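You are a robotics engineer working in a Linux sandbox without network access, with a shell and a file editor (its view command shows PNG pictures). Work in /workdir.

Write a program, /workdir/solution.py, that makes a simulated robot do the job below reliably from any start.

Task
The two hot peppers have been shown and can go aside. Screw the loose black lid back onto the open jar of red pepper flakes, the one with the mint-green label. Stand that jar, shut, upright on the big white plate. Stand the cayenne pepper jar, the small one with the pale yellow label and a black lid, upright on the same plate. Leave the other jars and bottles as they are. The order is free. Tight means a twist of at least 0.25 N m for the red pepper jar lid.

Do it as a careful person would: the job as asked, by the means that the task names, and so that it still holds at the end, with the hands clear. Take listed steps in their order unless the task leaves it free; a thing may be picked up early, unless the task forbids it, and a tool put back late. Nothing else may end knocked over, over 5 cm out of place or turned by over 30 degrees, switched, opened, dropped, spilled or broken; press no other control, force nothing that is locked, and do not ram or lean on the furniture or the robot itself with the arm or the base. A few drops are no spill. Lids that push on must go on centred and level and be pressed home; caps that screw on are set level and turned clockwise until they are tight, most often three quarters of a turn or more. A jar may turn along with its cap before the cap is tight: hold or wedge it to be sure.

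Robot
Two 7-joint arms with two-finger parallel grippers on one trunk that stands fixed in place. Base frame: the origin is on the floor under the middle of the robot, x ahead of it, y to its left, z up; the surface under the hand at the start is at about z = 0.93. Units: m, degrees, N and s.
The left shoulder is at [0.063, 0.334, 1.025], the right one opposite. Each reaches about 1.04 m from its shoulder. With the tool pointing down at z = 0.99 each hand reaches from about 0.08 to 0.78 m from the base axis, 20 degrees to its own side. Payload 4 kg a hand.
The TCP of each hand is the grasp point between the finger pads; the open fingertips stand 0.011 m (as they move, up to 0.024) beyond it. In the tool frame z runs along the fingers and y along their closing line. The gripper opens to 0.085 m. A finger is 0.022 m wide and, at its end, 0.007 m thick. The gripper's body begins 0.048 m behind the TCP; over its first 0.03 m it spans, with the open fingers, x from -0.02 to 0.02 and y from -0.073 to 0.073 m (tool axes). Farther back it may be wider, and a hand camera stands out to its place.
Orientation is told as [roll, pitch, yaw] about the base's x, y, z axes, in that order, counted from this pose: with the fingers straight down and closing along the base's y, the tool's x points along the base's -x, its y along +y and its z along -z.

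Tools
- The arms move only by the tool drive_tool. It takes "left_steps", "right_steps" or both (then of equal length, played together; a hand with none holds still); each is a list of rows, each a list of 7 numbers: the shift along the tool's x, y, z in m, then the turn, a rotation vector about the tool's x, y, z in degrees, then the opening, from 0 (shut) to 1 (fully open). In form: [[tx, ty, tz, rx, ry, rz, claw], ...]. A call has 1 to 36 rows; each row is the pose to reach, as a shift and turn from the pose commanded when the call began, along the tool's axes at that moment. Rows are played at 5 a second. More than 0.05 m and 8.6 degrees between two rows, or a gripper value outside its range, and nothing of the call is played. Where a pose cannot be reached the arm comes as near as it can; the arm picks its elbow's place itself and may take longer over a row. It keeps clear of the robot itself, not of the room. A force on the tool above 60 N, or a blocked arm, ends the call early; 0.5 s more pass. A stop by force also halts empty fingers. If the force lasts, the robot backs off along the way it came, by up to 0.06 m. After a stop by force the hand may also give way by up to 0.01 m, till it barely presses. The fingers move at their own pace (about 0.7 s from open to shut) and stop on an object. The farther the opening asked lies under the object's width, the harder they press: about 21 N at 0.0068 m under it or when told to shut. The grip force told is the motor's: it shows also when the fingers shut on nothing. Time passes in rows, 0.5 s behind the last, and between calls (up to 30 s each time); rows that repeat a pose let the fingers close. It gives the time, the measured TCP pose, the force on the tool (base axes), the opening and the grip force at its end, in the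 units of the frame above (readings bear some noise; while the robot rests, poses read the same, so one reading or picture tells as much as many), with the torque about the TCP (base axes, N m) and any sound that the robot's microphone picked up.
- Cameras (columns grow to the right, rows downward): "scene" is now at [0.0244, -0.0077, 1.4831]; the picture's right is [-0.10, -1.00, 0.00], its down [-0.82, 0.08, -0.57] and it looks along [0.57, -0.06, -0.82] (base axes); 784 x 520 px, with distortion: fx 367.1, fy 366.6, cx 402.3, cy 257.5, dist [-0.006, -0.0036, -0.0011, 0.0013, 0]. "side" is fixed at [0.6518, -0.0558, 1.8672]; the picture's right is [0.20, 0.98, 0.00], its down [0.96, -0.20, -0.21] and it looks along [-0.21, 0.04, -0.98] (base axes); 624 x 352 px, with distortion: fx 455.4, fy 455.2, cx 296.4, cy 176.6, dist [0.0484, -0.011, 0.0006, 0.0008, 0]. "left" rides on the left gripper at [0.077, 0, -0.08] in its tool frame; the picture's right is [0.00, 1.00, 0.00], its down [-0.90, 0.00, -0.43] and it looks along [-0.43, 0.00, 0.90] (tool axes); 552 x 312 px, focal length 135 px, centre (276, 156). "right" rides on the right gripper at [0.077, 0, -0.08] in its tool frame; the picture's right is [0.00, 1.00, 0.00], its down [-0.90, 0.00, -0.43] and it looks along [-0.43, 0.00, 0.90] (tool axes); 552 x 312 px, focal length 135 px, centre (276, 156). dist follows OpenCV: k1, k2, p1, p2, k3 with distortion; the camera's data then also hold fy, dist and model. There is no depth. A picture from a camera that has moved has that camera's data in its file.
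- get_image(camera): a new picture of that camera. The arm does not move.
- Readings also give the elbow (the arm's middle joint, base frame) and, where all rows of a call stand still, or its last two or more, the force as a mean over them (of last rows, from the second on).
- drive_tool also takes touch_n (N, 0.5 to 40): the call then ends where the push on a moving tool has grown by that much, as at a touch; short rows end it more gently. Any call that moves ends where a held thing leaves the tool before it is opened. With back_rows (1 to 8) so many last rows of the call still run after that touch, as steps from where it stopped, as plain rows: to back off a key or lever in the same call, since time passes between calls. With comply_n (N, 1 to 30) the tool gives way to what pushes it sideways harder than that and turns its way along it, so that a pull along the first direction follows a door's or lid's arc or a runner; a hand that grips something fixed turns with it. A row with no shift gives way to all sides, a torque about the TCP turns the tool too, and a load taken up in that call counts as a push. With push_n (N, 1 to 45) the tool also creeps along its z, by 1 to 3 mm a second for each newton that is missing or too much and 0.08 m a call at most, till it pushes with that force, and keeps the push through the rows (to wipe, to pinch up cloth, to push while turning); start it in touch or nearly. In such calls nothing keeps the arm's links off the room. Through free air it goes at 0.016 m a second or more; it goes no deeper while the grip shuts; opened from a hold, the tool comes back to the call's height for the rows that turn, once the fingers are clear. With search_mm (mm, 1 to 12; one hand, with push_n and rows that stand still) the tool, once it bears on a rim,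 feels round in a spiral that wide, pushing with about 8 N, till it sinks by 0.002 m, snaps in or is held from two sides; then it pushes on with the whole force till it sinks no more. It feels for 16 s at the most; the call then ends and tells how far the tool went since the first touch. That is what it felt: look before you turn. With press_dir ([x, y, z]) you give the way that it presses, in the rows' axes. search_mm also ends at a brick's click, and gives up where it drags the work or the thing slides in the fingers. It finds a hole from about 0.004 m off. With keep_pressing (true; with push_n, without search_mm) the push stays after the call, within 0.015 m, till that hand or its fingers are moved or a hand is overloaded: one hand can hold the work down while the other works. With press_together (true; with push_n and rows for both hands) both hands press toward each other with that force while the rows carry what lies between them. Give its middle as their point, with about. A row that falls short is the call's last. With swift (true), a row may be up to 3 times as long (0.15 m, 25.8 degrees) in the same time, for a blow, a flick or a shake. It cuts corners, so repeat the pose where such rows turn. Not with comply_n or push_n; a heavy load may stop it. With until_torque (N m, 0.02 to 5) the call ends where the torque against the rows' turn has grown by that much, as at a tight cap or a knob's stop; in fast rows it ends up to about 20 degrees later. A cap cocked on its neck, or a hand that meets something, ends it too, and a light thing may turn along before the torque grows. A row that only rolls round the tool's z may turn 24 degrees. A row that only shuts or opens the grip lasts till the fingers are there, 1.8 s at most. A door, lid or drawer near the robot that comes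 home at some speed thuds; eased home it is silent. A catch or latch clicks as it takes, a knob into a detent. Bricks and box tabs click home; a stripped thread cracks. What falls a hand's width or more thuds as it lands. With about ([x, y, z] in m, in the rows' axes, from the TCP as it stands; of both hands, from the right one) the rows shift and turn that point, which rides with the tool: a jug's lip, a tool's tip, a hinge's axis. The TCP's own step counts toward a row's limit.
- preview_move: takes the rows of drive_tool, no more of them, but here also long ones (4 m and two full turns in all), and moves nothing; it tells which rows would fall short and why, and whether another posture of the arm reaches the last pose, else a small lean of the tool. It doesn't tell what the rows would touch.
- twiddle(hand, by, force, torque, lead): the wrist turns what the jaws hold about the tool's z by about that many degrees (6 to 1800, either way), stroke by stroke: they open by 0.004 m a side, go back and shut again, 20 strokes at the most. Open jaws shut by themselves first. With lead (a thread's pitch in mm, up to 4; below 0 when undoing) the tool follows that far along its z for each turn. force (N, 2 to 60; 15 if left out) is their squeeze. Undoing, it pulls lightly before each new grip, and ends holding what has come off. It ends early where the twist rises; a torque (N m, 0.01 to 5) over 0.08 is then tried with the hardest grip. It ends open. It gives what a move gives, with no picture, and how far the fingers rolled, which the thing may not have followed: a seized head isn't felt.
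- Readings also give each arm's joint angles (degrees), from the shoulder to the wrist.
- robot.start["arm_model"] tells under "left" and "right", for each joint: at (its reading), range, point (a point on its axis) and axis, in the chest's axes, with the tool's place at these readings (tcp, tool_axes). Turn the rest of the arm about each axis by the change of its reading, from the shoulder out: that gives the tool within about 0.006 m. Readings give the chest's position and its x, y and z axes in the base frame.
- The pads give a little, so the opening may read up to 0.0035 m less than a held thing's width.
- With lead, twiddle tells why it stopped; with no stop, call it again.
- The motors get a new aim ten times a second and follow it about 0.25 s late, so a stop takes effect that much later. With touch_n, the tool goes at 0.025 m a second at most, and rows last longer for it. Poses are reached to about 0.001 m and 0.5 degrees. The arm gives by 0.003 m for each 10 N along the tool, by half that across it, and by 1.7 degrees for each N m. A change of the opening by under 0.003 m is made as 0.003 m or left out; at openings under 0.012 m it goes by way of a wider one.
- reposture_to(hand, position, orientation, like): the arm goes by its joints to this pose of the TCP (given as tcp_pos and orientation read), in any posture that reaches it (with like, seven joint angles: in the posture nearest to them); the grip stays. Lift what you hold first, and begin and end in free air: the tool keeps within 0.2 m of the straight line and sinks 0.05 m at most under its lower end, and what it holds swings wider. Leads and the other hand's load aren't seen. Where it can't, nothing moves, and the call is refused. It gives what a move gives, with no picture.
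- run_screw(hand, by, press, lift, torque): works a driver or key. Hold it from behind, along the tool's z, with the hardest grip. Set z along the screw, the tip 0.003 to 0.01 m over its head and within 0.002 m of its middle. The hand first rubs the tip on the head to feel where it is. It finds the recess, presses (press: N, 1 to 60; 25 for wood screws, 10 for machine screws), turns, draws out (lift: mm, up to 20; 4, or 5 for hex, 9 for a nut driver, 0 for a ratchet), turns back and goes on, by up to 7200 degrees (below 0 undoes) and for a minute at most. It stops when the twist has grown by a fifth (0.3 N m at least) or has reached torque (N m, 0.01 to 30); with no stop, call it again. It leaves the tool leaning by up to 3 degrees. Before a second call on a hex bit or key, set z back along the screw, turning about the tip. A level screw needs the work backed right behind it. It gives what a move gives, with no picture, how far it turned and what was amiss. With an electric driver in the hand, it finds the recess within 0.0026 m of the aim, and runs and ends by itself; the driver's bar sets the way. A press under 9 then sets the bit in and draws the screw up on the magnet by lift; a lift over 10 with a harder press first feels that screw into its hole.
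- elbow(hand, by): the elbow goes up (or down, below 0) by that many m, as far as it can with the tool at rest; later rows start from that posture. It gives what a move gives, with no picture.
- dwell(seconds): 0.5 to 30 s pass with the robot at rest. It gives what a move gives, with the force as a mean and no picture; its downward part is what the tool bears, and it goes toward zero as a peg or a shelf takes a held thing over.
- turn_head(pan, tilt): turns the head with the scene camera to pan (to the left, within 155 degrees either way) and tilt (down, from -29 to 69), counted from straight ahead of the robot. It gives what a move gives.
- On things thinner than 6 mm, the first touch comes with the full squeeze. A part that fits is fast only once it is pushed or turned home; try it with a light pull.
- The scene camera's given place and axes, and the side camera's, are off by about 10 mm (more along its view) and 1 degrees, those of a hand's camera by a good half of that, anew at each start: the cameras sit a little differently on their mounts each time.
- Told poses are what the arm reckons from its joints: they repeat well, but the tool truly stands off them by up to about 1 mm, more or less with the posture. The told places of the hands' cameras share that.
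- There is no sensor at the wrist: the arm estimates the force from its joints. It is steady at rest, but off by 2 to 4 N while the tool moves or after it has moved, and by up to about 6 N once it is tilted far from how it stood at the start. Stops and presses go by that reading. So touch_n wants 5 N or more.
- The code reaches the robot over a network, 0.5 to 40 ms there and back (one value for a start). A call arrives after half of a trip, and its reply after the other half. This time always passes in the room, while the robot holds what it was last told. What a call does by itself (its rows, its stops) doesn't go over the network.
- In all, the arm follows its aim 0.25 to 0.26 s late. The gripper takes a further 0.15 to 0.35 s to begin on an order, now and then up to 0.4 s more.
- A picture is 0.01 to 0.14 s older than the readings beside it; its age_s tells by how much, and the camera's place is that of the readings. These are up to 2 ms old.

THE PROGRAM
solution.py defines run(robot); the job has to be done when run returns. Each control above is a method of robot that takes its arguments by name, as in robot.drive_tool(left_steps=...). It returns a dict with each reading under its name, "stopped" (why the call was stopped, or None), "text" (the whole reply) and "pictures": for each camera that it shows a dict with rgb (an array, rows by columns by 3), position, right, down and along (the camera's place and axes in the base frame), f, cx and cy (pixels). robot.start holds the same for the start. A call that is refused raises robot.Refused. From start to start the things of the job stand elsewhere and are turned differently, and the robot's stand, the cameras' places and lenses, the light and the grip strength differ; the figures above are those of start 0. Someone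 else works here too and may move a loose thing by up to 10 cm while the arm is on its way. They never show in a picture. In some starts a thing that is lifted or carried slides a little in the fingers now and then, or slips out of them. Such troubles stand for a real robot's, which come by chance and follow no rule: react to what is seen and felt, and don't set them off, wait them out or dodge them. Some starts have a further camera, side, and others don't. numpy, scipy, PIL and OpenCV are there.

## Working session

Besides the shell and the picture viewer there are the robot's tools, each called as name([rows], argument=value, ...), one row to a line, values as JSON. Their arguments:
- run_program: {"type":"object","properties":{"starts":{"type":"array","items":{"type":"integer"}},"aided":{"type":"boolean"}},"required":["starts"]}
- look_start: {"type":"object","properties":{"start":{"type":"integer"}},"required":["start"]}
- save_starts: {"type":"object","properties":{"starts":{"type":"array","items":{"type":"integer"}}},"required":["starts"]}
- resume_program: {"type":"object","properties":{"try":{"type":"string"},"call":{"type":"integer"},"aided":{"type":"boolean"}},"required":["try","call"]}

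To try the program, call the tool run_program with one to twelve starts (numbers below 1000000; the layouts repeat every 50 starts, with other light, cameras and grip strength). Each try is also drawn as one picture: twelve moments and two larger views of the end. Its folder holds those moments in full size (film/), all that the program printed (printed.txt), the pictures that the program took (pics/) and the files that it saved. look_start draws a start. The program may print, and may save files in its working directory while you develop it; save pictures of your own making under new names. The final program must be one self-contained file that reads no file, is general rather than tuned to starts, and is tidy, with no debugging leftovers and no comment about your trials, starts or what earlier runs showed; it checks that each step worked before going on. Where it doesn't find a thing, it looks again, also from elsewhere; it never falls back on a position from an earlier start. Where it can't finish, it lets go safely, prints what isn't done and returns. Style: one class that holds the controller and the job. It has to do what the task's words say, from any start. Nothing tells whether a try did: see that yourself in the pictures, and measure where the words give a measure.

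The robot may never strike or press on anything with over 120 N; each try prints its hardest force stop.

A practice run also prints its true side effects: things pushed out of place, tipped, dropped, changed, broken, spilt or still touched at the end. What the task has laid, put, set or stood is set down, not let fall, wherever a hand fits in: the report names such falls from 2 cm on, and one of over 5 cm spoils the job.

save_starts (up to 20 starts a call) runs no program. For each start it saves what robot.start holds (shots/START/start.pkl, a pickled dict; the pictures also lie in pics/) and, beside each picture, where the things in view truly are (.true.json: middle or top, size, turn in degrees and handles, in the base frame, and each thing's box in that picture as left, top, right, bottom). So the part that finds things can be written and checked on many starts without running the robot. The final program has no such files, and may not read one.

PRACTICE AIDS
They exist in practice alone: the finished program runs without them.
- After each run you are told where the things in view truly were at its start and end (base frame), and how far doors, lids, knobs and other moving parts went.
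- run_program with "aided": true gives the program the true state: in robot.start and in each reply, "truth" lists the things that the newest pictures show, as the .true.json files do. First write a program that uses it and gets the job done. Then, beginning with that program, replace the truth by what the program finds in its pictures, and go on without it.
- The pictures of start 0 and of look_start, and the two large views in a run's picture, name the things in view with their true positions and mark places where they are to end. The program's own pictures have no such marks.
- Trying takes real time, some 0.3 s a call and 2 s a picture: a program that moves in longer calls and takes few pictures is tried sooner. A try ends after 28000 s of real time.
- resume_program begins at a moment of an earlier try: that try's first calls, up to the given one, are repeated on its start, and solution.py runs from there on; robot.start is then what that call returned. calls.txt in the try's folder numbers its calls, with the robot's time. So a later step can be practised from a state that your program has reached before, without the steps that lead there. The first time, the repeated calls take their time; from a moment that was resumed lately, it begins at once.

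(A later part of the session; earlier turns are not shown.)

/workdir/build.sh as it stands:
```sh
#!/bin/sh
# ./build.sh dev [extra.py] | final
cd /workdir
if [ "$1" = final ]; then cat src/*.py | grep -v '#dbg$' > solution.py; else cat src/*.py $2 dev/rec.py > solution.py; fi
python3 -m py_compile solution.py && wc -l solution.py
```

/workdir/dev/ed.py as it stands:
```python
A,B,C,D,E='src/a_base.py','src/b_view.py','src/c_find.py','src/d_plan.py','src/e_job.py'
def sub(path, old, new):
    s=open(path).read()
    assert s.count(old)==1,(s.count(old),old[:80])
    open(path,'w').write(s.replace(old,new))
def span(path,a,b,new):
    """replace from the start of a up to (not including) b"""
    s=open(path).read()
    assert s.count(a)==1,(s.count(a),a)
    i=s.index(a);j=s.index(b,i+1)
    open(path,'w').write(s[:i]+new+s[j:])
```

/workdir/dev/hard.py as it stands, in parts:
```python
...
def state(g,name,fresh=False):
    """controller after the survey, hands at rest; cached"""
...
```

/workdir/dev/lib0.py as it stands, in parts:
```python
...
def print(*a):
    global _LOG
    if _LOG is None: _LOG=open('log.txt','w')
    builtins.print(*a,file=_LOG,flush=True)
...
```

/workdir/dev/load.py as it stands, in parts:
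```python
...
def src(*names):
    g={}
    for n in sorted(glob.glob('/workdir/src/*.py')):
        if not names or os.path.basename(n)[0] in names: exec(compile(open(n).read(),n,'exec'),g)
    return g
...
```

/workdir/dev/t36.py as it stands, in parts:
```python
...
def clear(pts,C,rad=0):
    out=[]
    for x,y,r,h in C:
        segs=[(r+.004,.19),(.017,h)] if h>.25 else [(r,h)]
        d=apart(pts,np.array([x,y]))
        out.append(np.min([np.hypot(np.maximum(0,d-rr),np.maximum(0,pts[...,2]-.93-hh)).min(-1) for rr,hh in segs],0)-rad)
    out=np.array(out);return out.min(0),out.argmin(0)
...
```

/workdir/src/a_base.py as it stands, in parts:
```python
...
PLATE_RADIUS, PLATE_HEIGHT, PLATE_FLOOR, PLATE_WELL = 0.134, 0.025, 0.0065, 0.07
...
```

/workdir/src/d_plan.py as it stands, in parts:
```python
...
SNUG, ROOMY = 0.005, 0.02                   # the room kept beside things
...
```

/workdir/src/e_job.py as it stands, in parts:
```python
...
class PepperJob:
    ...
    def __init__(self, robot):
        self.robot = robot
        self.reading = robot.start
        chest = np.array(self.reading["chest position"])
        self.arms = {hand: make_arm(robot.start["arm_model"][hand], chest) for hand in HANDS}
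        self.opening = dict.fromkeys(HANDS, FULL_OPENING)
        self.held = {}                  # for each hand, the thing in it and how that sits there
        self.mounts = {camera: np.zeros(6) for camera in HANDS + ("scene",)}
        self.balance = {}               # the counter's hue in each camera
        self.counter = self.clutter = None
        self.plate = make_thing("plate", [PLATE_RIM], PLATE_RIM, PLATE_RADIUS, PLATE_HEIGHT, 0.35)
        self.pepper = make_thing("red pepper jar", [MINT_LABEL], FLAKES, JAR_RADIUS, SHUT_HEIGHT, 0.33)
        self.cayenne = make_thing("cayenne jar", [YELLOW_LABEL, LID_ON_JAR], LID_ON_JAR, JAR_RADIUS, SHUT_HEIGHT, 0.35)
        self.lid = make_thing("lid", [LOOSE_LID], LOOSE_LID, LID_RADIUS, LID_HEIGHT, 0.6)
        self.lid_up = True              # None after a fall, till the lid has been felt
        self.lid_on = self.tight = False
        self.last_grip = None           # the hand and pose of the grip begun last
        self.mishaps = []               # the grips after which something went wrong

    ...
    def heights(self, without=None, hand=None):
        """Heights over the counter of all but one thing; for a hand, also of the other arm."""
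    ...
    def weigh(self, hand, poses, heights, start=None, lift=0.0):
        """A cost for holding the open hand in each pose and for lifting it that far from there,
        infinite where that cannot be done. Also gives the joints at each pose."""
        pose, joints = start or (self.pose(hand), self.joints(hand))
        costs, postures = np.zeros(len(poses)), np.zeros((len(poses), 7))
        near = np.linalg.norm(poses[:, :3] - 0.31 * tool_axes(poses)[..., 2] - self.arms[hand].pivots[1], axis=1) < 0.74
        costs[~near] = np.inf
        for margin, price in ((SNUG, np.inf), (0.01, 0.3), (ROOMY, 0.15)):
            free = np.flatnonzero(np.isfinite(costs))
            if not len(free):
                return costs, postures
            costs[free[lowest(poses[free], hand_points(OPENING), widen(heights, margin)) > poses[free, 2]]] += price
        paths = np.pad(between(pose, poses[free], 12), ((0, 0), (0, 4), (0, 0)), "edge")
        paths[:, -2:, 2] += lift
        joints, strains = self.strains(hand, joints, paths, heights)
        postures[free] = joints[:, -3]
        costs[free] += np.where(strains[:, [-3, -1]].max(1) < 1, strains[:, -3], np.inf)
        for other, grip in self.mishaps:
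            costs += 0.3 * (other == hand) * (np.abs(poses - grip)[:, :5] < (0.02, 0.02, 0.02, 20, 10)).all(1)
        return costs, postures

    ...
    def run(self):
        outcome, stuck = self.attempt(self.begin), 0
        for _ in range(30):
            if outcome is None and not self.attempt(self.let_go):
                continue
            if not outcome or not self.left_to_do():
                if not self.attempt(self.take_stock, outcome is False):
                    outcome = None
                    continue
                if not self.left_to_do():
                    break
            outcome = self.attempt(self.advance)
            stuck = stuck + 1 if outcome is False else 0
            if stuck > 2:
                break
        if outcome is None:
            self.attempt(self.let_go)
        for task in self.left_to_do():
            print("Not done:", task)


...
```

```bash
cd /workdir; python3 dev/sm.py 028 | cut -c1-250; grep -n "" runs/028_start41359/log.txt | grep -vE "rehearse|every row|confirm |  hold|option|TRUE|creep|capping at" | cut -c1-200 | head -70
```

```text
028_start41000 survey R:red R:red L:lid s0.04 s0.1 s0.5 L:red L:cay slid slid cpu82 | turn 272 dz=0.047 slip@305 cay 4mm tilt1 slip@312 cay 5mm tilt1
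028_start41051 survey L:red R:red L:lid search s0.02 s0.06 s0.77 L:red slid L:cay cpu86 | turn 272 dz=0.047 slip@134 redL 1mm tilt9 slip@146 redL 2mm tilt0 slip@243 red 8mm tilt0
028_start41103 survey L:red R:red L:lid <<154.1 something has been moved>> R:red L:lid s0.03 s0.04 s0.51 L:red L:cay slid cpu80 | turn 271 dz=0.047 slip@334 cay 12mm tilt0
028_start41154 survey L:red R:red L:lid s0.04 s0.07 s0.67 L:red L:cay cpu89 | turn 272 dz=0.047
028_start41206 survey L:red R:red L:lid search s0.02 s0.1 s0.71 L:red L:cay cpu89 | turn 272 dz=0.047
028_start41257 survey L:red R:red L:lid s0.02 s0.03 s0.72 L:red L:cay cpu108 | turn 276 dz=0.047
028_start41308 survey L:red R:red L:lid search s-0.04 s0.06 s0.45 L:red L:cay cpu116 | turn 262 dz=0.047
028_start41359 survey L:red slid survey L:lid survey survey L:red survey R:red R:red L:lid search s0.06 s0.07 s0.84 L:red survey survey cpu832 | turn 272 dz=0.047 slip@97 red 6mm tilt0 slip@394 red 5mm tilt3
028_start41410 survey L:red R:red L:lid search s0.01 s-0.01 s0.42 L:red slid L:cay cpu61 | turn 268 dz=0.047
028_start41463 survey L:red R:red L:lid s0.1 s0.04 s0.51 L:red L:cay cpu88 | turn 264 dz=0.047
028_start41514 survey L:red R:red L:lid s-0.06 s0.06 s0.99 L:red L:cay cpu82 | turn 275 dz=0.047 slip@108 red 6mm tilt1 slip@161 redL 4mm tilt0
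028_start41567 survey L:red R:red L:lid search s0.04 s0.04 s0.7 L:red L:cay slid cpu70 | turn 273 dz=0.047 slip@131 redL 1mm tilt5 slip@143 redL 1mm tilt1 slip@304 cay 6mm tilt2
6:  locate plate [0.8623 0.1123 0.93  ] [0. 0. 1.] 0.7
7:  locate red pepper jar [0.3229 0.0377 0.93  ] [0. 0. 1.] 0.47
8:  locate cayenne jar [0.5386 0.0762 0.93  ] [0. 0. 1.] 0.51
9:  locate lid [ 0.6997 -0.0788  0.93  ] [0. 0. 1.] 0.89
10:survey 49.5 {'left': [-4.8, 0.2, 15.0, 0.8, 0.2, -0.1], 'right': [-3.3, 1.2, -2.1, 0.4, -0.3, 0.3], 'scene': [2.8, 4.8, -13.4, -0.7, -0.0, 0.5]}
14:capping 49.5 inf None None
28:shift 49.5 red pepper jar [[0.63, 0.1, 1.83]]
29:serve 49.5 cayenne jar
45:shift 49.5 cayenne jar [[0.58, 0.05, 1.44], [0.63, 0.08, 0.81], [0.6, 0.0, 0.83]]
46:capping 49.5 inf None None
60:shift 49.5 red pepper jar [[0.63, 0.1, 1.83]]
73:take 49.5 left red pepper jar [  0.3229   0.0377   1.009   75.     -15.      -0.    ]
80:  gripped [  0.3227   0.0391   1.0093  75.4787 -15.2002   0.    ] 0.0474 27.8 seen [0.3226 0.0391 0.93  ] in hand [0.3231 0.0407 0.93  ] 0.68 [  10.6   11.4  -31.2  104.9   -8.8   58.5 -112.2]
83:carry 164.9 [  0.3227   0.0391   1.0093  75.4787 -15.2002   0.       0.295    0.1304   1.0201  75.4787 -15.2002   0.       0.6273   0.1017   1.0093  75.4787 -15.2002   0.    ] rise 0.143
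88:  locate cayenne jar [ 0.5982 -0.0182  0.954 ] [ 0.809  -0.5878  0.    ] 0.32
93:  locate cayenne jar [ 0.5886 -0.0315  0.954 ] [ 0.891 -0.454  0.   ] 0.29
100:slid [0.0016 0.     0.0058] 0.5
104:carry 176.9 [  0.4161   0.12     1.1374  75.5469 -15.4001   0.       0.7016   0.2909   1.0223  77.7734 -15.3001   0.       0.6271   0.1018   1.0153  60.     -15.2002   0.    ] rise 0.048
113:  locate cayenne jar [ 0.6032 -0.0147  0.954 ] [ 0.891 -0.454  0.   ] 0.33
118:  locate cayenne jar [ 0.5963 -0.0634  0.93  ] [0. 0. 1.] 0.25
124:  locate cayenne jar [ 0.5961 -0.0632  0.93  ] [0. 0. 1.] 0.25
129:  locate cayenne jar [ 0.5963 -0.0634  0.93  ] [0. 0. 1.] 0.25
134:  locate cayenne jar [0.5085 0.2289 0.954 ] [ 0.866 -0.5    0.   ] 0.28
139:  locate cayenne jar [ 0.5963 -0.0634  0.93  ] [0. 0. 1.] 0.23
143:  locate plate [0.8581 0.1042 0.93  ] [0. 0. 1.] 0.51
145:  locate cayenne jar [ 0.5963 -0.0634  0.93  ] [0. 0. 1.] 0.23
150:  locate cayenne jar [ 0.5963 -0.0634  0.93  ] [0. 0. 1.] 0.25
151:   ! call 128 205.6 ["stopped in row 8 (left hand): the force on the tool changed by as much as was asked; the commanded pose now lies on the row's line, as far along as the tool got"]
152:  down 205.6 True [  0.6269   0.1019   1.0148  60.1261 -15.1      0.    ] [  0.6271   0.1018   1.0153  60.     -15.2002   0.    ]
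160:capping 213.1 inf None None
172:shift 213.1 red pepper jar None
173:serve 213.1 cayenne jar
183:shift 213.1 cayenne jar [[0.58, 0.0, 1.48], [0.58, -0.05, 1.3], [0.63, 0.0, 1.43]]
184:capping 213.1 inf None None
196:shift 213.1 red pepper jar None
197:  locate plate [0.8623 0.1125 0.93  ] [0. 0. 1.] 0.7
198:  locate red pepper jar [0.6288 0.1016 0.93  ] [0. 0. 1.] 0.47
199:  locate cayenne jar [0.5393 0.0759 0.93  ] [0. 0. 1.] 0.53
200:  locate lid [ 0.6999 -0.0788  0.93  ] [0. 0. 1.] 0.89
201:survey 356.9 {'left': [-4.8, 0.2, 15.0, 0.8, 0.2, -0.1], 'right': [-3.3, 1.2, -2.1, 0.4, -0.3, 0.3], 'scene': [2.8, 4.8, -13.4, -0.7, -0.0, 0.5]}
210:capping 356.9 1.71 right [  0.6288   0.1016   0.985  105.      75.       0.    ]
220:shift 356.9 red pepper jar None
228:shift 356.9 lid [[0.65, 0.33, 0.01], [0.68, 0.18, 0.94], [0.65, 0.38, 0.0]]
232:take 356.9 left lid [  0.6991  -0.0779   0.9566 -45.      30.       0.    ]
240:  gripped [  0.699   -0.0772   0.9561 -45.15    30.0003   0.    ] 0.0483 27.7 seen [ 0.6999 -0.0778  0.93  ] in hand [ 0.6997 -0.0781  0.93  ] 0.44 [ 19.7  48.7 -21.7  59.1  12.   45.1   8.6]
243:carry 432.0 [  0.699   -0.0772   0.9561 -45.15    30.0003   0.       0.7955   0.1256   0.9931 -52.575   30.0003   0.       0.6519   0.3285   0.9561 -60.      30.0003   0.    ] rise 0.037
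247:  locate plate [0.8697 0.1115 0.93  ] [0. 0. 1.] 0.84
249:  locate red pepper jar [0.6327 0.1029 0.93  ] [0. 0. 1.] 0.26
251:  locate cayenne jar [ 0.5515 -0.0477  0.954 ] [-0.0523  0.9986  0.    ] 0.32
256:  locate red pepper jar [0.6325 0.1029 0.93  ] [0. 0. 1.] 0.27
258:  locate cayenne jar [ 0.5468 -0.0488  0.954 ] [0. 1. 0.] 0.31
264:  locate cayenne jar [ 0.5084 -0.052   0.954 ] [0. 1. 0.] 0.2
270:  locate cayenne jar [ 0.5102 -0.052   0.954 ] [0. 1. 0.] 0.21
275:  locate red pepper jar [0.6323 0.1029 0.93  ] [0. 0. 1.] 0.26
277:  locate cayenne jar [ 0.5104 -0.052   0.954 ] [0. 1. 0.] 0.21
278:   ! call 238 450.6 ["stopped in row 7 (left hand): the force on the tool changed by as much as was asked; the commanded pose now lies on the row's line, as far along as the tool got"]
279:  down 450.6 True [  0.6522   0.3289   0.9563 -60.0502  29.9      0.    ] [  0.6519   0.3285   0.9561 -60.      30.0003   0.    ]
287:capping 458.4 inf None None
303:shift 458.4 red pepper jar None
304:serve 458.4 cayenne jar
314:shift 458.4 cayenne jar [[0.58, 0.0, 1.54], [0.63, -0.02, 1.48], [0.58, -0.05, 1.27]]
315:capping 458.4 inf None None
331:shift 458.4 red pepper jar None
332:  locate plate [0.8625 0.1121 0.93  ] [0. 0. 1.] 0.7
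333:  locate red pepper jar [0.6286 0.1018 0.93  ] [0. 0. 1.] 0.47
334:  locate cayenne jar [0.5391 0.0762 0.93  ] [0. 0. 1.] 0.52
335:  locate lid [0.6525 0.3279 0.93  ] [0. 0. 1.] 0.83
336:survey 605.6 {'left': [-4.8, 0.2, 15.0, 0.8, 0.2, -0.1], 'right': [-3.3, 1.2, -2.1, 0.4, -0.3, 0.3], 'scene': [2.8, 4.8, -13.4, -0.7, -0.0, 0.5]}
340:capping 605.6 inf None None
342:shift 605.6 red pepper jar None
```

```bash
cd /workdir; cat dev/hm.py; grep -B12 TROUBLE runs/028_start41103/log.txt | cut -c1-160
```

```text
import sys;sys.path.insert(0,'dev')
from load import *
def draw(g,J,marks=(),k=3):
    H=J.heights();im=cv2.applyColorMap(np.uint8(np.clip(H/.29,0,1)*255),cv2.COLORMAP_TURBO);im[(H==0)]=(235,235,235);im[(~J.counter)&(H==0)]=(120,120,120)
    im=cv2.resize(im[::-1,::-1],None,fx=k,fy=k,interpolation=cv2.INTER_NEAREST)
    P=lambda p:(int((0.75-p[1])/.005*k),int((1.15-p[0])/.005*k))
    for x in np.arange(.2,1.15,.1):cv2.line(im,P((x,.75)),P((x,-.75)),(180,180,180));cv2.putText(im,'%.1f'%x,P((x,.74)),0,.4,(0,0,0))
    for y in np.arange(-.7,.71,.1):cv2.line(im,P((.15,y)),P((1.15,y)),(180,180,180));cv2.putText(im,'%.1f'%y,P((1.12,y)),0,.4,(0,0,0))
    for t in J.placed_things():cv2.circle(im,P(t.foot),int(t.radius/.005*k),(255,0,255),2);cv2.putText(im,t.name[:3],P(t.foot),0,.5,(0,0,0),2)
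    for p,txt in marks:cv2.circle(im,P(p),3,(0,0,255),-1);cv2.putText(im,txt,P(p),0,.35,(0,0,0))
    return im
if __name__=='__main__':
    g=src();g['dbg']=lambda *a:None
    cv2.imwrite('pics/v.png',np.hstack([draw(g,surveyed(g,r)[0]) for r in sys.argv[1:]]))
  confirm cayenne jar ['right', 'scene'] [0.6696 0.3565 0.93  ] 0.63 0.62
  confirm red pepper jar ['right'] [0.5522 0.0015 0.93  ] 0.52 0.65
  gripped [ 0.5522  0.0016  0.9851 29.6136 75.0003  0.    ] 0.0468 25.3 seen [0.5522 0.0015 0.93  ] in hand [0.5535 0.0024 0.93  ] 0.6 [  7.4  43.2 -42.8 133.8 
  hold [ 0.5522  0.0016  0.9851 29.6136 75.0003  0.    ] 0.0468 0.54 0.65 [0.0015 0.    ]
  rehearse left [ 0.5507  0.1793  0.954  30.      0.      0.    ] 0.06
   ! call 129 None ['every row is in reach']
take 149.8 left lid [ 0.5507  0.1793  0.954  30.      0.      0.    ]
   ! call 130 None ['every row is in reach']
  confirm lid ['left', 'scene'] [0.5514 0.1793 0.93  ] 0.78 0.8
  confirm plate ['left', 'scene'] [ 0.4642 -0.2761  0.93  ] 0.21 0.19
  locate plate [ 0.4109 -0.2422  0.93  ] [0. 0. 1.] 0.5
  confirm cayenne jar ['left', 'scene'] [0.6703 0.3572 0.93  ] 0.6 0.6
TROUBLE 154.1 something has been moved
```

```bash
cd /workdir; python3 dev/hm.py 028_start41359 022_start359; grep -E "^take|^shift|^carry|^serve" runs/022_start359/log.txt | cut -c1-190;  grep -n "" runs/028_start41359/log.txt | sed -n '343,$p' | grep -E "take|shift|serve|survey|capping [0-9]" | cut -c1-160
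```

```text
shift 43.1 red pepper jar [[0.63, -0.17, 1.75]]
serve 43.1 cayenne jar
shift 43.1 cayenne jar [[0.58, 0.05, 1.73], [0.63, 0.08, 0.81], [0.6, 0.0, 0.79], [0.65, 0.03, 0.74]]
take 43.1 left cayenne jar [   0.5391    0.0751    1.017  -105.       25.        0.    ]
carry 132.3 [   0.538     0.0752    1.0175 -105.1      24.9       0.        0.5952    0.051     1.0245 -105.1      24.9       0.        0.6523    0.0269    1.0175 -105.1      24.9       0.  
shift 149.9 red pepper jar None
serve 149.9 cayenne jar
take 149.9 left cayenne jar [  0.6525   0.0275   1.     -67.5     45.       0.    ]
carry 208.2 [  0.6535   0.0274   1.0001 -67.4414  45.0002   0.       0.7149   0.0194   1.0071 -46.2207  45.0002   0.       0.8964   0.1315   1.0066 -45.      45.0002   0.    ] rise 0.037
shift 233.5 red pepper jar [[0.63, -0.2, 1.88], [0.63, -0.25, 1.83]]
shift 233.5 red pepper jar [[0.63, -0.2, 1.88], [0.63, -0.25, 1.83]]
take 233.5 left red pepper jar [  0.3225   0.0364   1.008   75.     -30.      -0.    ]
carry 312.9 [  0.3214   0.0376   1.0081  74.9    -30.5      0.       0.5345   0.1599   1.1551  69.95   -30.5      0.       0.6276  -0.1978   1.0081 105.     -30.5      0.    ] rise 0.222
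shift 358.8 red pepper jar [[0.65, -0.22, 1.45], [0.63, -0.27, 1.73]]
shift 358.8 lid [[0.68, -0.3, 0.01], [0.58, -0.3, 0.01], [0.63, -0.32, 0.0]]
take 358.8 right lid [ 0.6983 -0.0803  0.9566 15.     30.      0.    ]
carry 416.8 [ 0.7001 -0.0788  0.9562 14.7006 30.1006  0.      0.8683 -0.1884  0.9632 22.3503 30.1006  0.      0.6766 -0.298   0.9562 30.     30.1006  0.    ] rise 0.007
take 438.0 left red pepper jar [  0.6275  -0.1975   0.99   -90.      75.       0.    ]
take 453.3 right lid [  0.6775  -0.2975   0.954  -90.       0.       0.    ]
carry 465.4 [  0.6774  -0.2981   0.954  -90.1002  -0.1      0.       0.7133  -0.3081   0.961  -90.0501  -0.05     0.       0.6291  -0.1981   1.069  -90.       0.       0.    ] rise 0.119
serve 554.2 red pepper jar
take 554.2 right red pepper jar [ 0.6291 -0.1981  0.99   90.     60.      0.    ]
carry 568.8 [ 0.6288 -0.1965  0.9901 89.9793 60.2014  0.      0.6761 -0.1185  0.9971 64.9897 60.2014  0.      0.8433  0.0795  0.9966 60.     60.2014  0.    ] rise 0.037
343:serve 605.6 cayenne jar
353:shift 605.6 cayenne jar [[0.58, 0.0, 1.51], [0.63, -0.02, 1.47], [0.58, -0.05, 1.32]]
354:capping 605.6 inf None None
356:shift 605.6 red pepper jar None
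361:survey 725.4 {'left': [-4.8, 0.2, 15.0, 0.8, 0.2, -0.1], 'right': [-3.3, 1.2, -2.1, 0.4, -0.3, 0.3], 'scene': [2.8, 4.8, -13.4, -0.7, -0.0, 0.5]}
365:capping 725.4 inf None None
372:shift 725.4 red pepper jar [[0.63, -0.17, 1.72]]
373:serve 725.4 cayenne jar
386:shift 725.4 cayenne jar [[0.58, 0.0, 1.51], [0.63, -0.02, 1.81], [0.58, -0.05, 1.28], [0.68, -0.02, 1.49]]
387:capping 725.4 inf None None
394:shift 725.4 red pepper jar [[0.63, -0.17, 1.72]]
401:take 725.4 left red pepper jar [   0.6291    0.1012    1.008  -112.5      25.        0.    ]
444:capping 846.6 inf None None
445:shift 846.6 red pepper jar None
446:serve 846.6 cayenne jar
462:shift 846.6 cayenne jar [[0.58, 0.05, 1.55], [0.63, 0.08, 0.81], [0.58, 0.0, 0.84], [0.63, 0.03, 0.75]]
463:capping 846.6 inf None None
464:shift 846.6 red pepper jar None
469:survey 970.4 {'left': [-4.8, 0.2, 15.0, 0.8, 0.2, -0.1], 'right': [-3.3, 1.2, -2.1, 0.4, -0.3, 0.3], 'scene': [2.8, 4.8, -13.4, -0.7, -0.0, 0.5]}
478:capping 970.4 1.43 left [   0.6309   -0.1732    0.99   -105.       75.        0.    ]
522:shift 970.4 red pepper jar [[0.63, 0.1, 0.63]]
526:take 970.4 right red pepper jar [  0.6309  -0.1732   0.985  105.      75.       0.    ]
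568:capping 1065.1 0.54 right [  0.6275   0.1025   0.985  105.      75.       0.    ]
569:take 1065.1 right red pepper jar [  0.6275   0.1025   0.985  105.      75.       0.    ]
581:take 1082.0 left lid [  0.6527   0.3284   0.954  105.       0.       0.    ]
676:serve 1197.2 red pepper jar
683:take 1197.2 left red pepper jar [   0.6276    0.1017    1.     -105.       45.        0.    ]
731:serve 1240.0 cayenne jar
745:shift 1240.0 cayenne jar [[0.58, 0.05, 1.14], [0.63, 0.08, 1.06], [0.58, 0.0, 1.15]]
749:survey 1289.6 {'left': [-4.8, 0.2, 15.0, 0.8, 0.2, -0.1], 'right': [-3.3, 1.2, -2.1, 0.4, -0.3, 0.3], 'scene': [2.8, 4.8, -13.4, -0.7, -0.0, 0.5]}
753:serve 1289.6 cayenne jar
772:shift 1289.6 cayenne jar [[0.58, 0.05, 1.26], [0.63, 0.08, 1.03], [0.58, 0.0, 1.09]]
776:survey 1352.2 {'left': [-4.8, 0.2, 15.0, 0.8, 0.2, -0.1], 'right': [-3.3, 1.2, -2.1, 0.4, -0.3, 0.3], 'scene': [2.8, 4.8, -13.4, -0.7, -0.0, 0.5]}
780:serve 1352.2 cayenne jar
807:shift 1352.2 cayenne jar [[0.58, 0.05, 1.7], [0.63, 0.08, 1.05], [0.58, 0.0, 1.09], [0.63, 0.03, 0.99]]
```

View /workdir/pics/v.png

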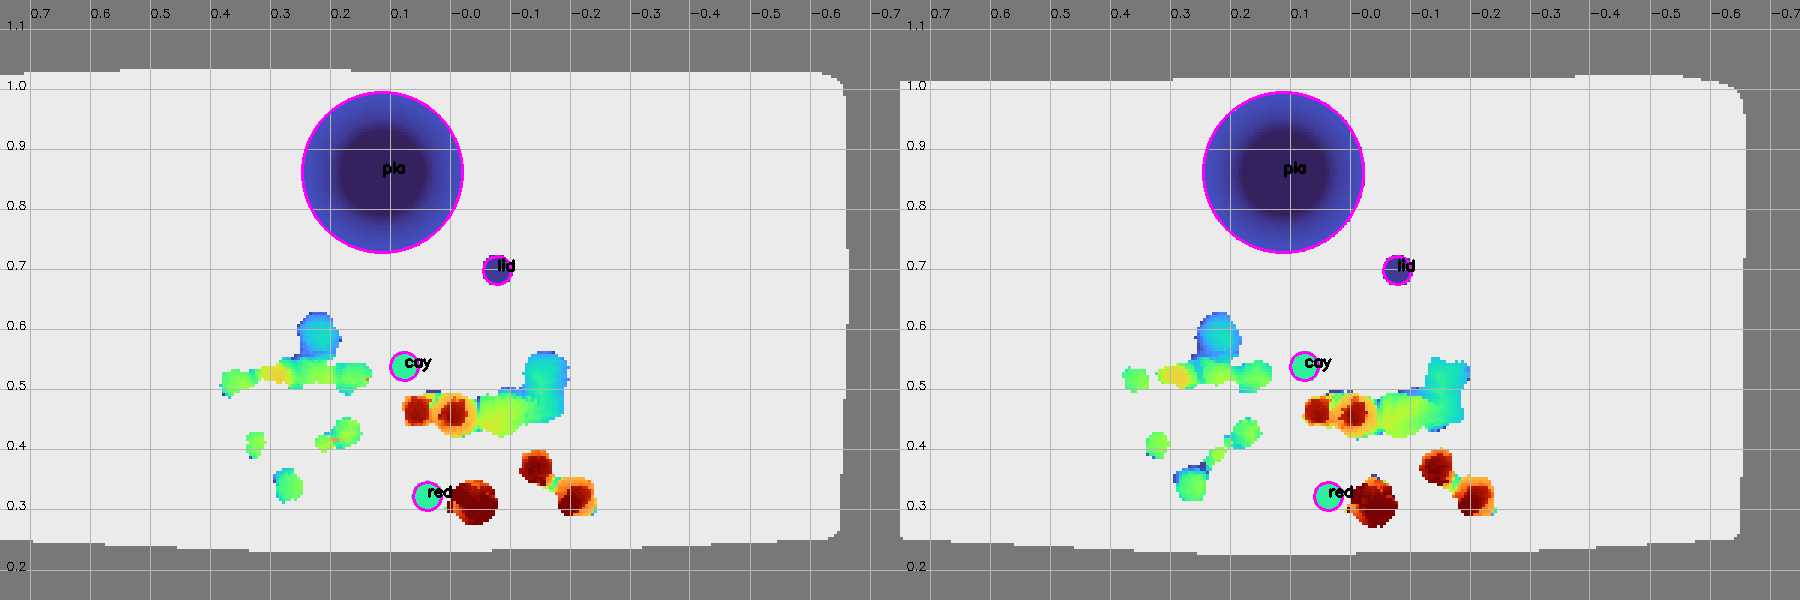

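```bash
cd /workdir; cat dev/hard.py | head -50; cat dev/dry.py | head -40; cat dev/fake.py | head -60; ls runs | grep -E "start[0-9]*(18|68|47|97|44|94)$"
```

```text
import sys;sys.path.insert(0,'dev')
from load import *
from hm import draw
from scipy.spatial.transform import Rotation
def state(g,name,fresh=False):
    """controller after the survey, hands at rest; cached"""
    f=f'/tmp/state_{name}.pkl';d=g.get('dbg');g['dbg']=lambda *a:None
    if os.path.exists(f) and not fresh:
        S=pickle.load(open(f,'rb'));r=type('R',(),dict(start=S['start'],Refused=Exception))();J=g['PepperJob'](r)
        J.reading=S['reading'];J.counter=S['counter'];J.clutter=S['clutter']
        for n,(foot,axis) in S['things'].items(): getattr(J,n).foot=foot;getattr(J,n).axis=axis
    else:
        if name.startswith('011'):
            J,V=survey(g,name);J.reading=dict(J.reading,time=0);J.clutter=np.full((200,300),1,np.float32);J.survey(V)
        else: J,V=surveyed(g,name)
        for h in ('left','right'):
            p=J.rest(h);q0=np.radians([-g['SIDE'][h]*p[3],10,0,60,0,100,0])
            q=g['follow'](J.arms[h],q0,np.tile(p,(1,12,1)))[0][0,-1]
            J.reading=dict(J.reading);J.reading[h+'_tcp_pos']=p[:3];J.reading[h+'_joint angles']=np.degrees(q);J.reading[h+'_orientation']=g['orientation'](p)
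        rd={k:v for k,v in J.reading.items() if k not in('pictures','truth')}
        pickle.dump(dict(start={k:v for k,v in J.robot.start.items() if k not in('pictures','truth')},reading=rd,counter=J.counter,clutter=J.clutter,things={n:(getattr(J,n).foot,getattr(J,n).axis) for n in('plate','pepper','cayenne','lid')}),open(f,'wb'))
    J.within_reach=lambda *a:True
    g['dbg']=d
    return J
HARD=['018_start209','021_start294','018_start218','021_start297']
if __name__=='__main__':
    g=src();ims=[]
    for n in HARD:
        J=state(g,n,True);im=draw(g,J,k=4)[:,150:1050][:760]
        ims.append(im);print(n,[(t.name,t.foot) for t in J.loose_things()])
    cv2.imwrite('pics/v.png',np.vstack([np.hstack(ims[:2]),np.hstack(ims[2:])]))
"""kinematic dry run of the planner: dry.py RUN [verbosity]"""
import sys;sys.path.insert(0,'dev')
from hard import *
from fake import Fake
g=src();globals().update({k:v for k,v in g.items() if not k.startswith('__')})
name=runs(sys.argv[1])[0];verb=len(sys.argv)>2
J=state(g,name);t0=time.time()
def dbg(*a):
    if verb and not str(a[0]).startswith(('  hold','  grip')) or not str(a[0]).startswith(' '): print('%4d'%(time.time()-t0),' '.join(' '.join(map(str,a)).split())[:230],flush=True)
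g['dbg']=dbg
F=Fake(g,dict(J.robot.start,**J.reading));F.r['time']=0;J.robot=F;J.reading=F.r
F.r.update(left_width=.064,right_width=.064,left_grasp_force=0,right_grasp_force=0)
def lower(hand,pose,beyond): J.move(hand,pose);return True
def seat(hand): J.move(hand,shifted(J.pose(hand),-HOVER*UP))
def screw(hand,heading):
    for s in (-STROKE,STROKE,-STROKE): J.move(hand,np.r_[J.pose(hand)[:3],heading+s,0,0])
    J.note_lid(True)
g['refine']=lambda v,l,f,a,r=0:(f,1);g['looks_in']=lambda *a:None
vars(J).update(look=lambda *c:[None],confirm=lambda *a,**k:True,anything_moved=lambda v:False,has_slid=lambda *a:False,seen_slide=lambda *a:(np.zeros(3),0),
  gripping=lambda h:J.opening[h]==0,lower=lower,seat_lid=seat,screw=screw,take_stock=lambda t:None,begin=lambda:None)
J.run();print('END',J.left_to_do(),round(time.time()-t0))
import numpy as np
from scipy.spatial.transform import Rotation
class Fake:
    """kinematic stand-in"""
    class Refused(Exception): pass
    def __init__(s,g,start):
        s.g=g;s.start=start;s.r=dict(start,stopped=None,text='');s.log=[]
        s.arms={h:g['make_arm'](start['arm_model'][h],np.array(start['chest position'])) for h in ('left','right')}
    def put(s,h,q):
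        t,R,_,_=s.g['forward'](s.arms[h],q[None]);s.r=dict(s.r)
        s.r[h+'_joint angles']=np.degrees(q);s.r[h+'_tcp_pos']=t[0];s.r[h+'_orientation']=Rotation.from_matrix(R[0]@s.g['FINGERS_DOWN']).as_euler('xyz',degrees=True)
    def ik(s,h,q,p,R,null=None):
        for _ in range(12):
            t,T,P,A=(x[0] for x in s.g['forward'](s.arms[h],q[None]))
            e=np.r_[p-t,.3*Rotation.from_matrix(R@T.T).as_rotvec()];Jm=np.c_[np.cross(A,t-P),.3*A].T
            q=np.clip(q+Jm.T@np.linalg.solve(Jm@Jm.T+1e-4*np.eye(6),e),*s.arms[h].limits.T)
        return q,np.linalg.norm(e)
    def frame(s,h): return np.array(s.r[h+'_tcp_pos']),Rotation.from_euler('xyz',s.r[h+'_orientation'],degrees=True).as_matrix()@s.g['FINGERS_DOWN']
    def reposture_to(s,hand,position,orientation,like):
        q,e=s.ik(hand,np.radians(like),np.array(position),Rotation.from_euler('xyz',orientation,degrees=True).as_matrix()@s.g['FINGERS_DOWN'])
        q0=np.radians(s.r[hand+'_joint angles']);t=s.g['forward'](s.arms[hand],np.linspace(q0,q,20))[0]
        pass
        s.put(hand,q);return s.r
    def drive_tool(s,**k):
        for h in ('left','right'):
            if h+'_steps' in k:
                p,R=s.frame(h);q=np.radians(s.r[h+'_joint angles']);last=np.zeros(7)
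                for row in np.array(k[h+'_steps']):
                    assert np.linalg.norm(row[:3]-last[:3])<.05 and np.degrees((Rotation.from_rotvec(row[3:6],degrees=True)*Rotation.from_rotvec(last[3:6],degrees=True).inv()).magnitude())<8.6,(row,last)
                    last=row
                    q,e=s.ik(h,q,p+R@row[:3],R@Rotation.from_rotvec(row[3:6],degrees=True).as_matrix())
                    if e>.004: print('   short',h,p+R@row[:3],np.degrees(q).round());s.put(h,q);return dict(s.r,text='out of reach')
                    s.log.append((h,e,np.degrees(np.minimum(q-s.arms[h].limits[:,0],s.arms[h].limits[:,1]-q)),p+R@row[:3]))
                s.put(h,q)
        return s.r
005_start18
006_start18
011_start218
011_start244
011_start247
018_start218
021_start294
021_start297
022_start394
```

```bash
cd /workdir; cat > dev/tight.py <<'EOF'
import sys;sys.path.insert(0,'dev')
from hard import *
g=src();g['dbg']=lambda *a:None
for name,th in (('028_start41359','cayenne'),('022_start359','cayenne'),('018_start218','pepper'),('021_start297','pepper'),('021_start294','pepper'),('021_start294','cayenne')):
    J=state(g,name);T=getattr(J,th);grips,_=g['grips_on'](T)
    for snug,op in ((.005,.064),(0,.064),(0,.056)):
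        g['SNUG']=snug;g['OPENING']=op;o=[]
        for h in('left','right'):
            H=J.heights(T,h);clear=g['lowest'](grips,g['hand_points'](op),g['widen'](H,snug))<=grips[:,2]
            c=J.weigh(h,grips,H)[0];ok=np.isfinite(c)
            o.append(f"{h} clear {clear.sum()} ok {ok.sum()} {sorted({(int(a),int(b)) for a,b in grips[ok][:,3:5]})[:5]}")
        print(name,th,T.foot[:2],snug,op,*o)
EOF
python3 dev/tight.py | cut -c1-260
```

```text
028_start41359 cayenne [0.539 0.076] 0.005 0.064 left clear 105 ok 6 [(-22, -15), (-15, -15)] right clear 105 ok 0 []
028_start41359 cayenne [0.539 0.076] 0 0.064 left clear 153 ok 25 [(-120, 25), (-30, -15), (-22, -15), (-22, 0), (-15, -15)] right clear 153 ok 8 [(127, 60), (127, 75)]
028_start41359 cayenne [0.539 0.076] 0 0.056 left clear 184 ok 37 [(-112, 25), (-30, -15), (-22, -15), (-22, 0), (-15, -15)] right clear 184 ok 16 [(120, 75), (127, 52), (127, 60), (127, 75)]
022_start359 cayenne [0.539 0.075] 0.005 0.064 left clear 130 ok 20 [(-105, 25), (-22, -15), (-15, -15), (60, -15), (67, -15)] right clear 130 ok 4 [(127, 75)]
022_start359 cayenne [0.539 0.075] 0 0.064 left clear 196 ok 61 [(-112, 25), (-105, 25), (-97, 25), (-30, -15), (-22, -15)] right clear 196 ok 8 [(127, 60), (127, 75)]
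022_start359 cayenne [0.539 0.075] 0 0.056 left clear 209 ok 61 [(-112, 25), (-105, 25), (-97, 25), (-30, -15), (-22, -15)] right clear 209 ok 16 [(120, 75), (127, 52), (127, 60), (127, 75)]
018_start218 pepper [0.951 0.029] 0.005 0.064 left clear 237 ok 0 [] right clear 237 ok 0 []
018_start218 pepper [0.951 0.029] 0 0.064 left clear 358 ok 0 [] right clear 358 ok 0 []
018_start218 pepper [0.951 0.029] 0 0.056 left clear 358 ok 0 [] right clear 358 ok 0 []
021_start297 pepper [0.924 0.001] 0.005 0.064 left clear 6 ok 0 [] right clear 6 ok 0 []
021_start297 pepper [0.924 0.001] 0 0.064 left clear 61 ok 0 [] right clear 61 ok 0 []
021_start297 pepper [0.924 0.001] 0 0.056 left clear 60 ok 0 [] right clear 60 ok 0 []
021_start294 pepper [0.295 0.037] 0.005 0.064 left clear 128 ok 84 [(-112, 45), (-105, 45), (-105, 52), (-97, 45), (-97, 52)] right clear 128 ok 40 [(67, -30), (75, -30), (82, -30), (82, -15), (90, -30)]
021_start294 pepper [0.295 0.037] 0 0.064 left clear 187 ok 122 [(-112, 45), (-105, 45), (-105, 52), (-97, 45), (-97, 52)] right clear 187 ok 76 [(60, -15), (67, -30), (67, -15), (75, -30), (75, -15)]
021_start294 pepper [0.295 0.037] 0 0.056 left clear 175 ok 122 [(-112, 45), (-105, 45), (-105, 52), (-97, 45), (-97, 52)] right clear 175 ok 76 [(52, -15), (60, -15), (67, -30), (67, -15), (75, -30)]
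021_start294 cayenne [ 0.603 -0.182] 0.005 0.064 left clear 531 ok 45 [(-67, 25), (-60, 25), (-52, 25), (-45, 25), (-37, 25)] right clear 531 ok 318 [(-157, -30), (-157, -15), (-157, 0), (-150, -30), (-150, -15)]
021_start294 cayenne [ 0.603 -0.182] 0 0.064 left clear 915 ok 60 [(-105, 45), (-105, 52), (-105, 60), (-97, 45), (-97, 52)] right clear 915 ok 586 [(-157, -30), (-157, -15), (-157, 0), (-150, -30), (-150, -15)]
021_start294 cayenne [ 0.603 -0.182] 0 0.056 left clear 986 ok 62 [(-105, 45), (-105, 52), (-105, 60), (-97, 45), (-75, 25)] right clear 986 ok 631 [(-157, -30), (-157, -15), (-157, 0), (-150, -30), (-150, -15)]
```

```bash
cd /workdir; python3 - <<'EOF'
import sys;sys.path.insert(0,'dev')
from ed import *
sub(E,'''        self.last_grip = None           # the hand''','''        self.margin = SNUG              # the room kept for the open hand; none if nothing else will do
        self.last_grip = None           # the hand''')
sub(E,'((SNUG, np.inf), (0.01, 0.3)','((self.margin, np.inf), (0.01, 0.3)')
sub(E,'''            if stuck > 2:
''','''            self.margin = 0 if stuck else SNUG
            if stuck > 2:
''')
sub(E,'PLATE_RADIUS, PLATE_HEIGHT, 0.35)','PLATE_RADIUS, PLATE_HEIGHT, 0.45)')
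EOF
grep -h "locate plate" runs/02[5-8]*/log.txt | awk '{print $NF}' | sort -n | uniq -c | tr '\n' ' '; echo; ./build.sh dev
```

```text
      1 0.15       1 0.17       1 0.18       1 0.2       2 0.21       3 0.22       1 0.27       1 0.28       1 0.3       1 0.31       1 0.33       4 0.38       1 0.39       1 0.42       1 0.5       1 0.51       2 0.52       1 0.53       2 0.54       1 0.59       1 0.61       2 0.63       1 0.65       2 0.67       2 0.68       1 0.69       7 0.7       2 0.71       2 0.72       7 0.73       4 0.74       6 0.75       1 0.76       2 0.77       1 0.78       8 0.79       2 0.8       1 0.83       1 0.84       1 0.85       1 0.88 
1761 solution.py
```

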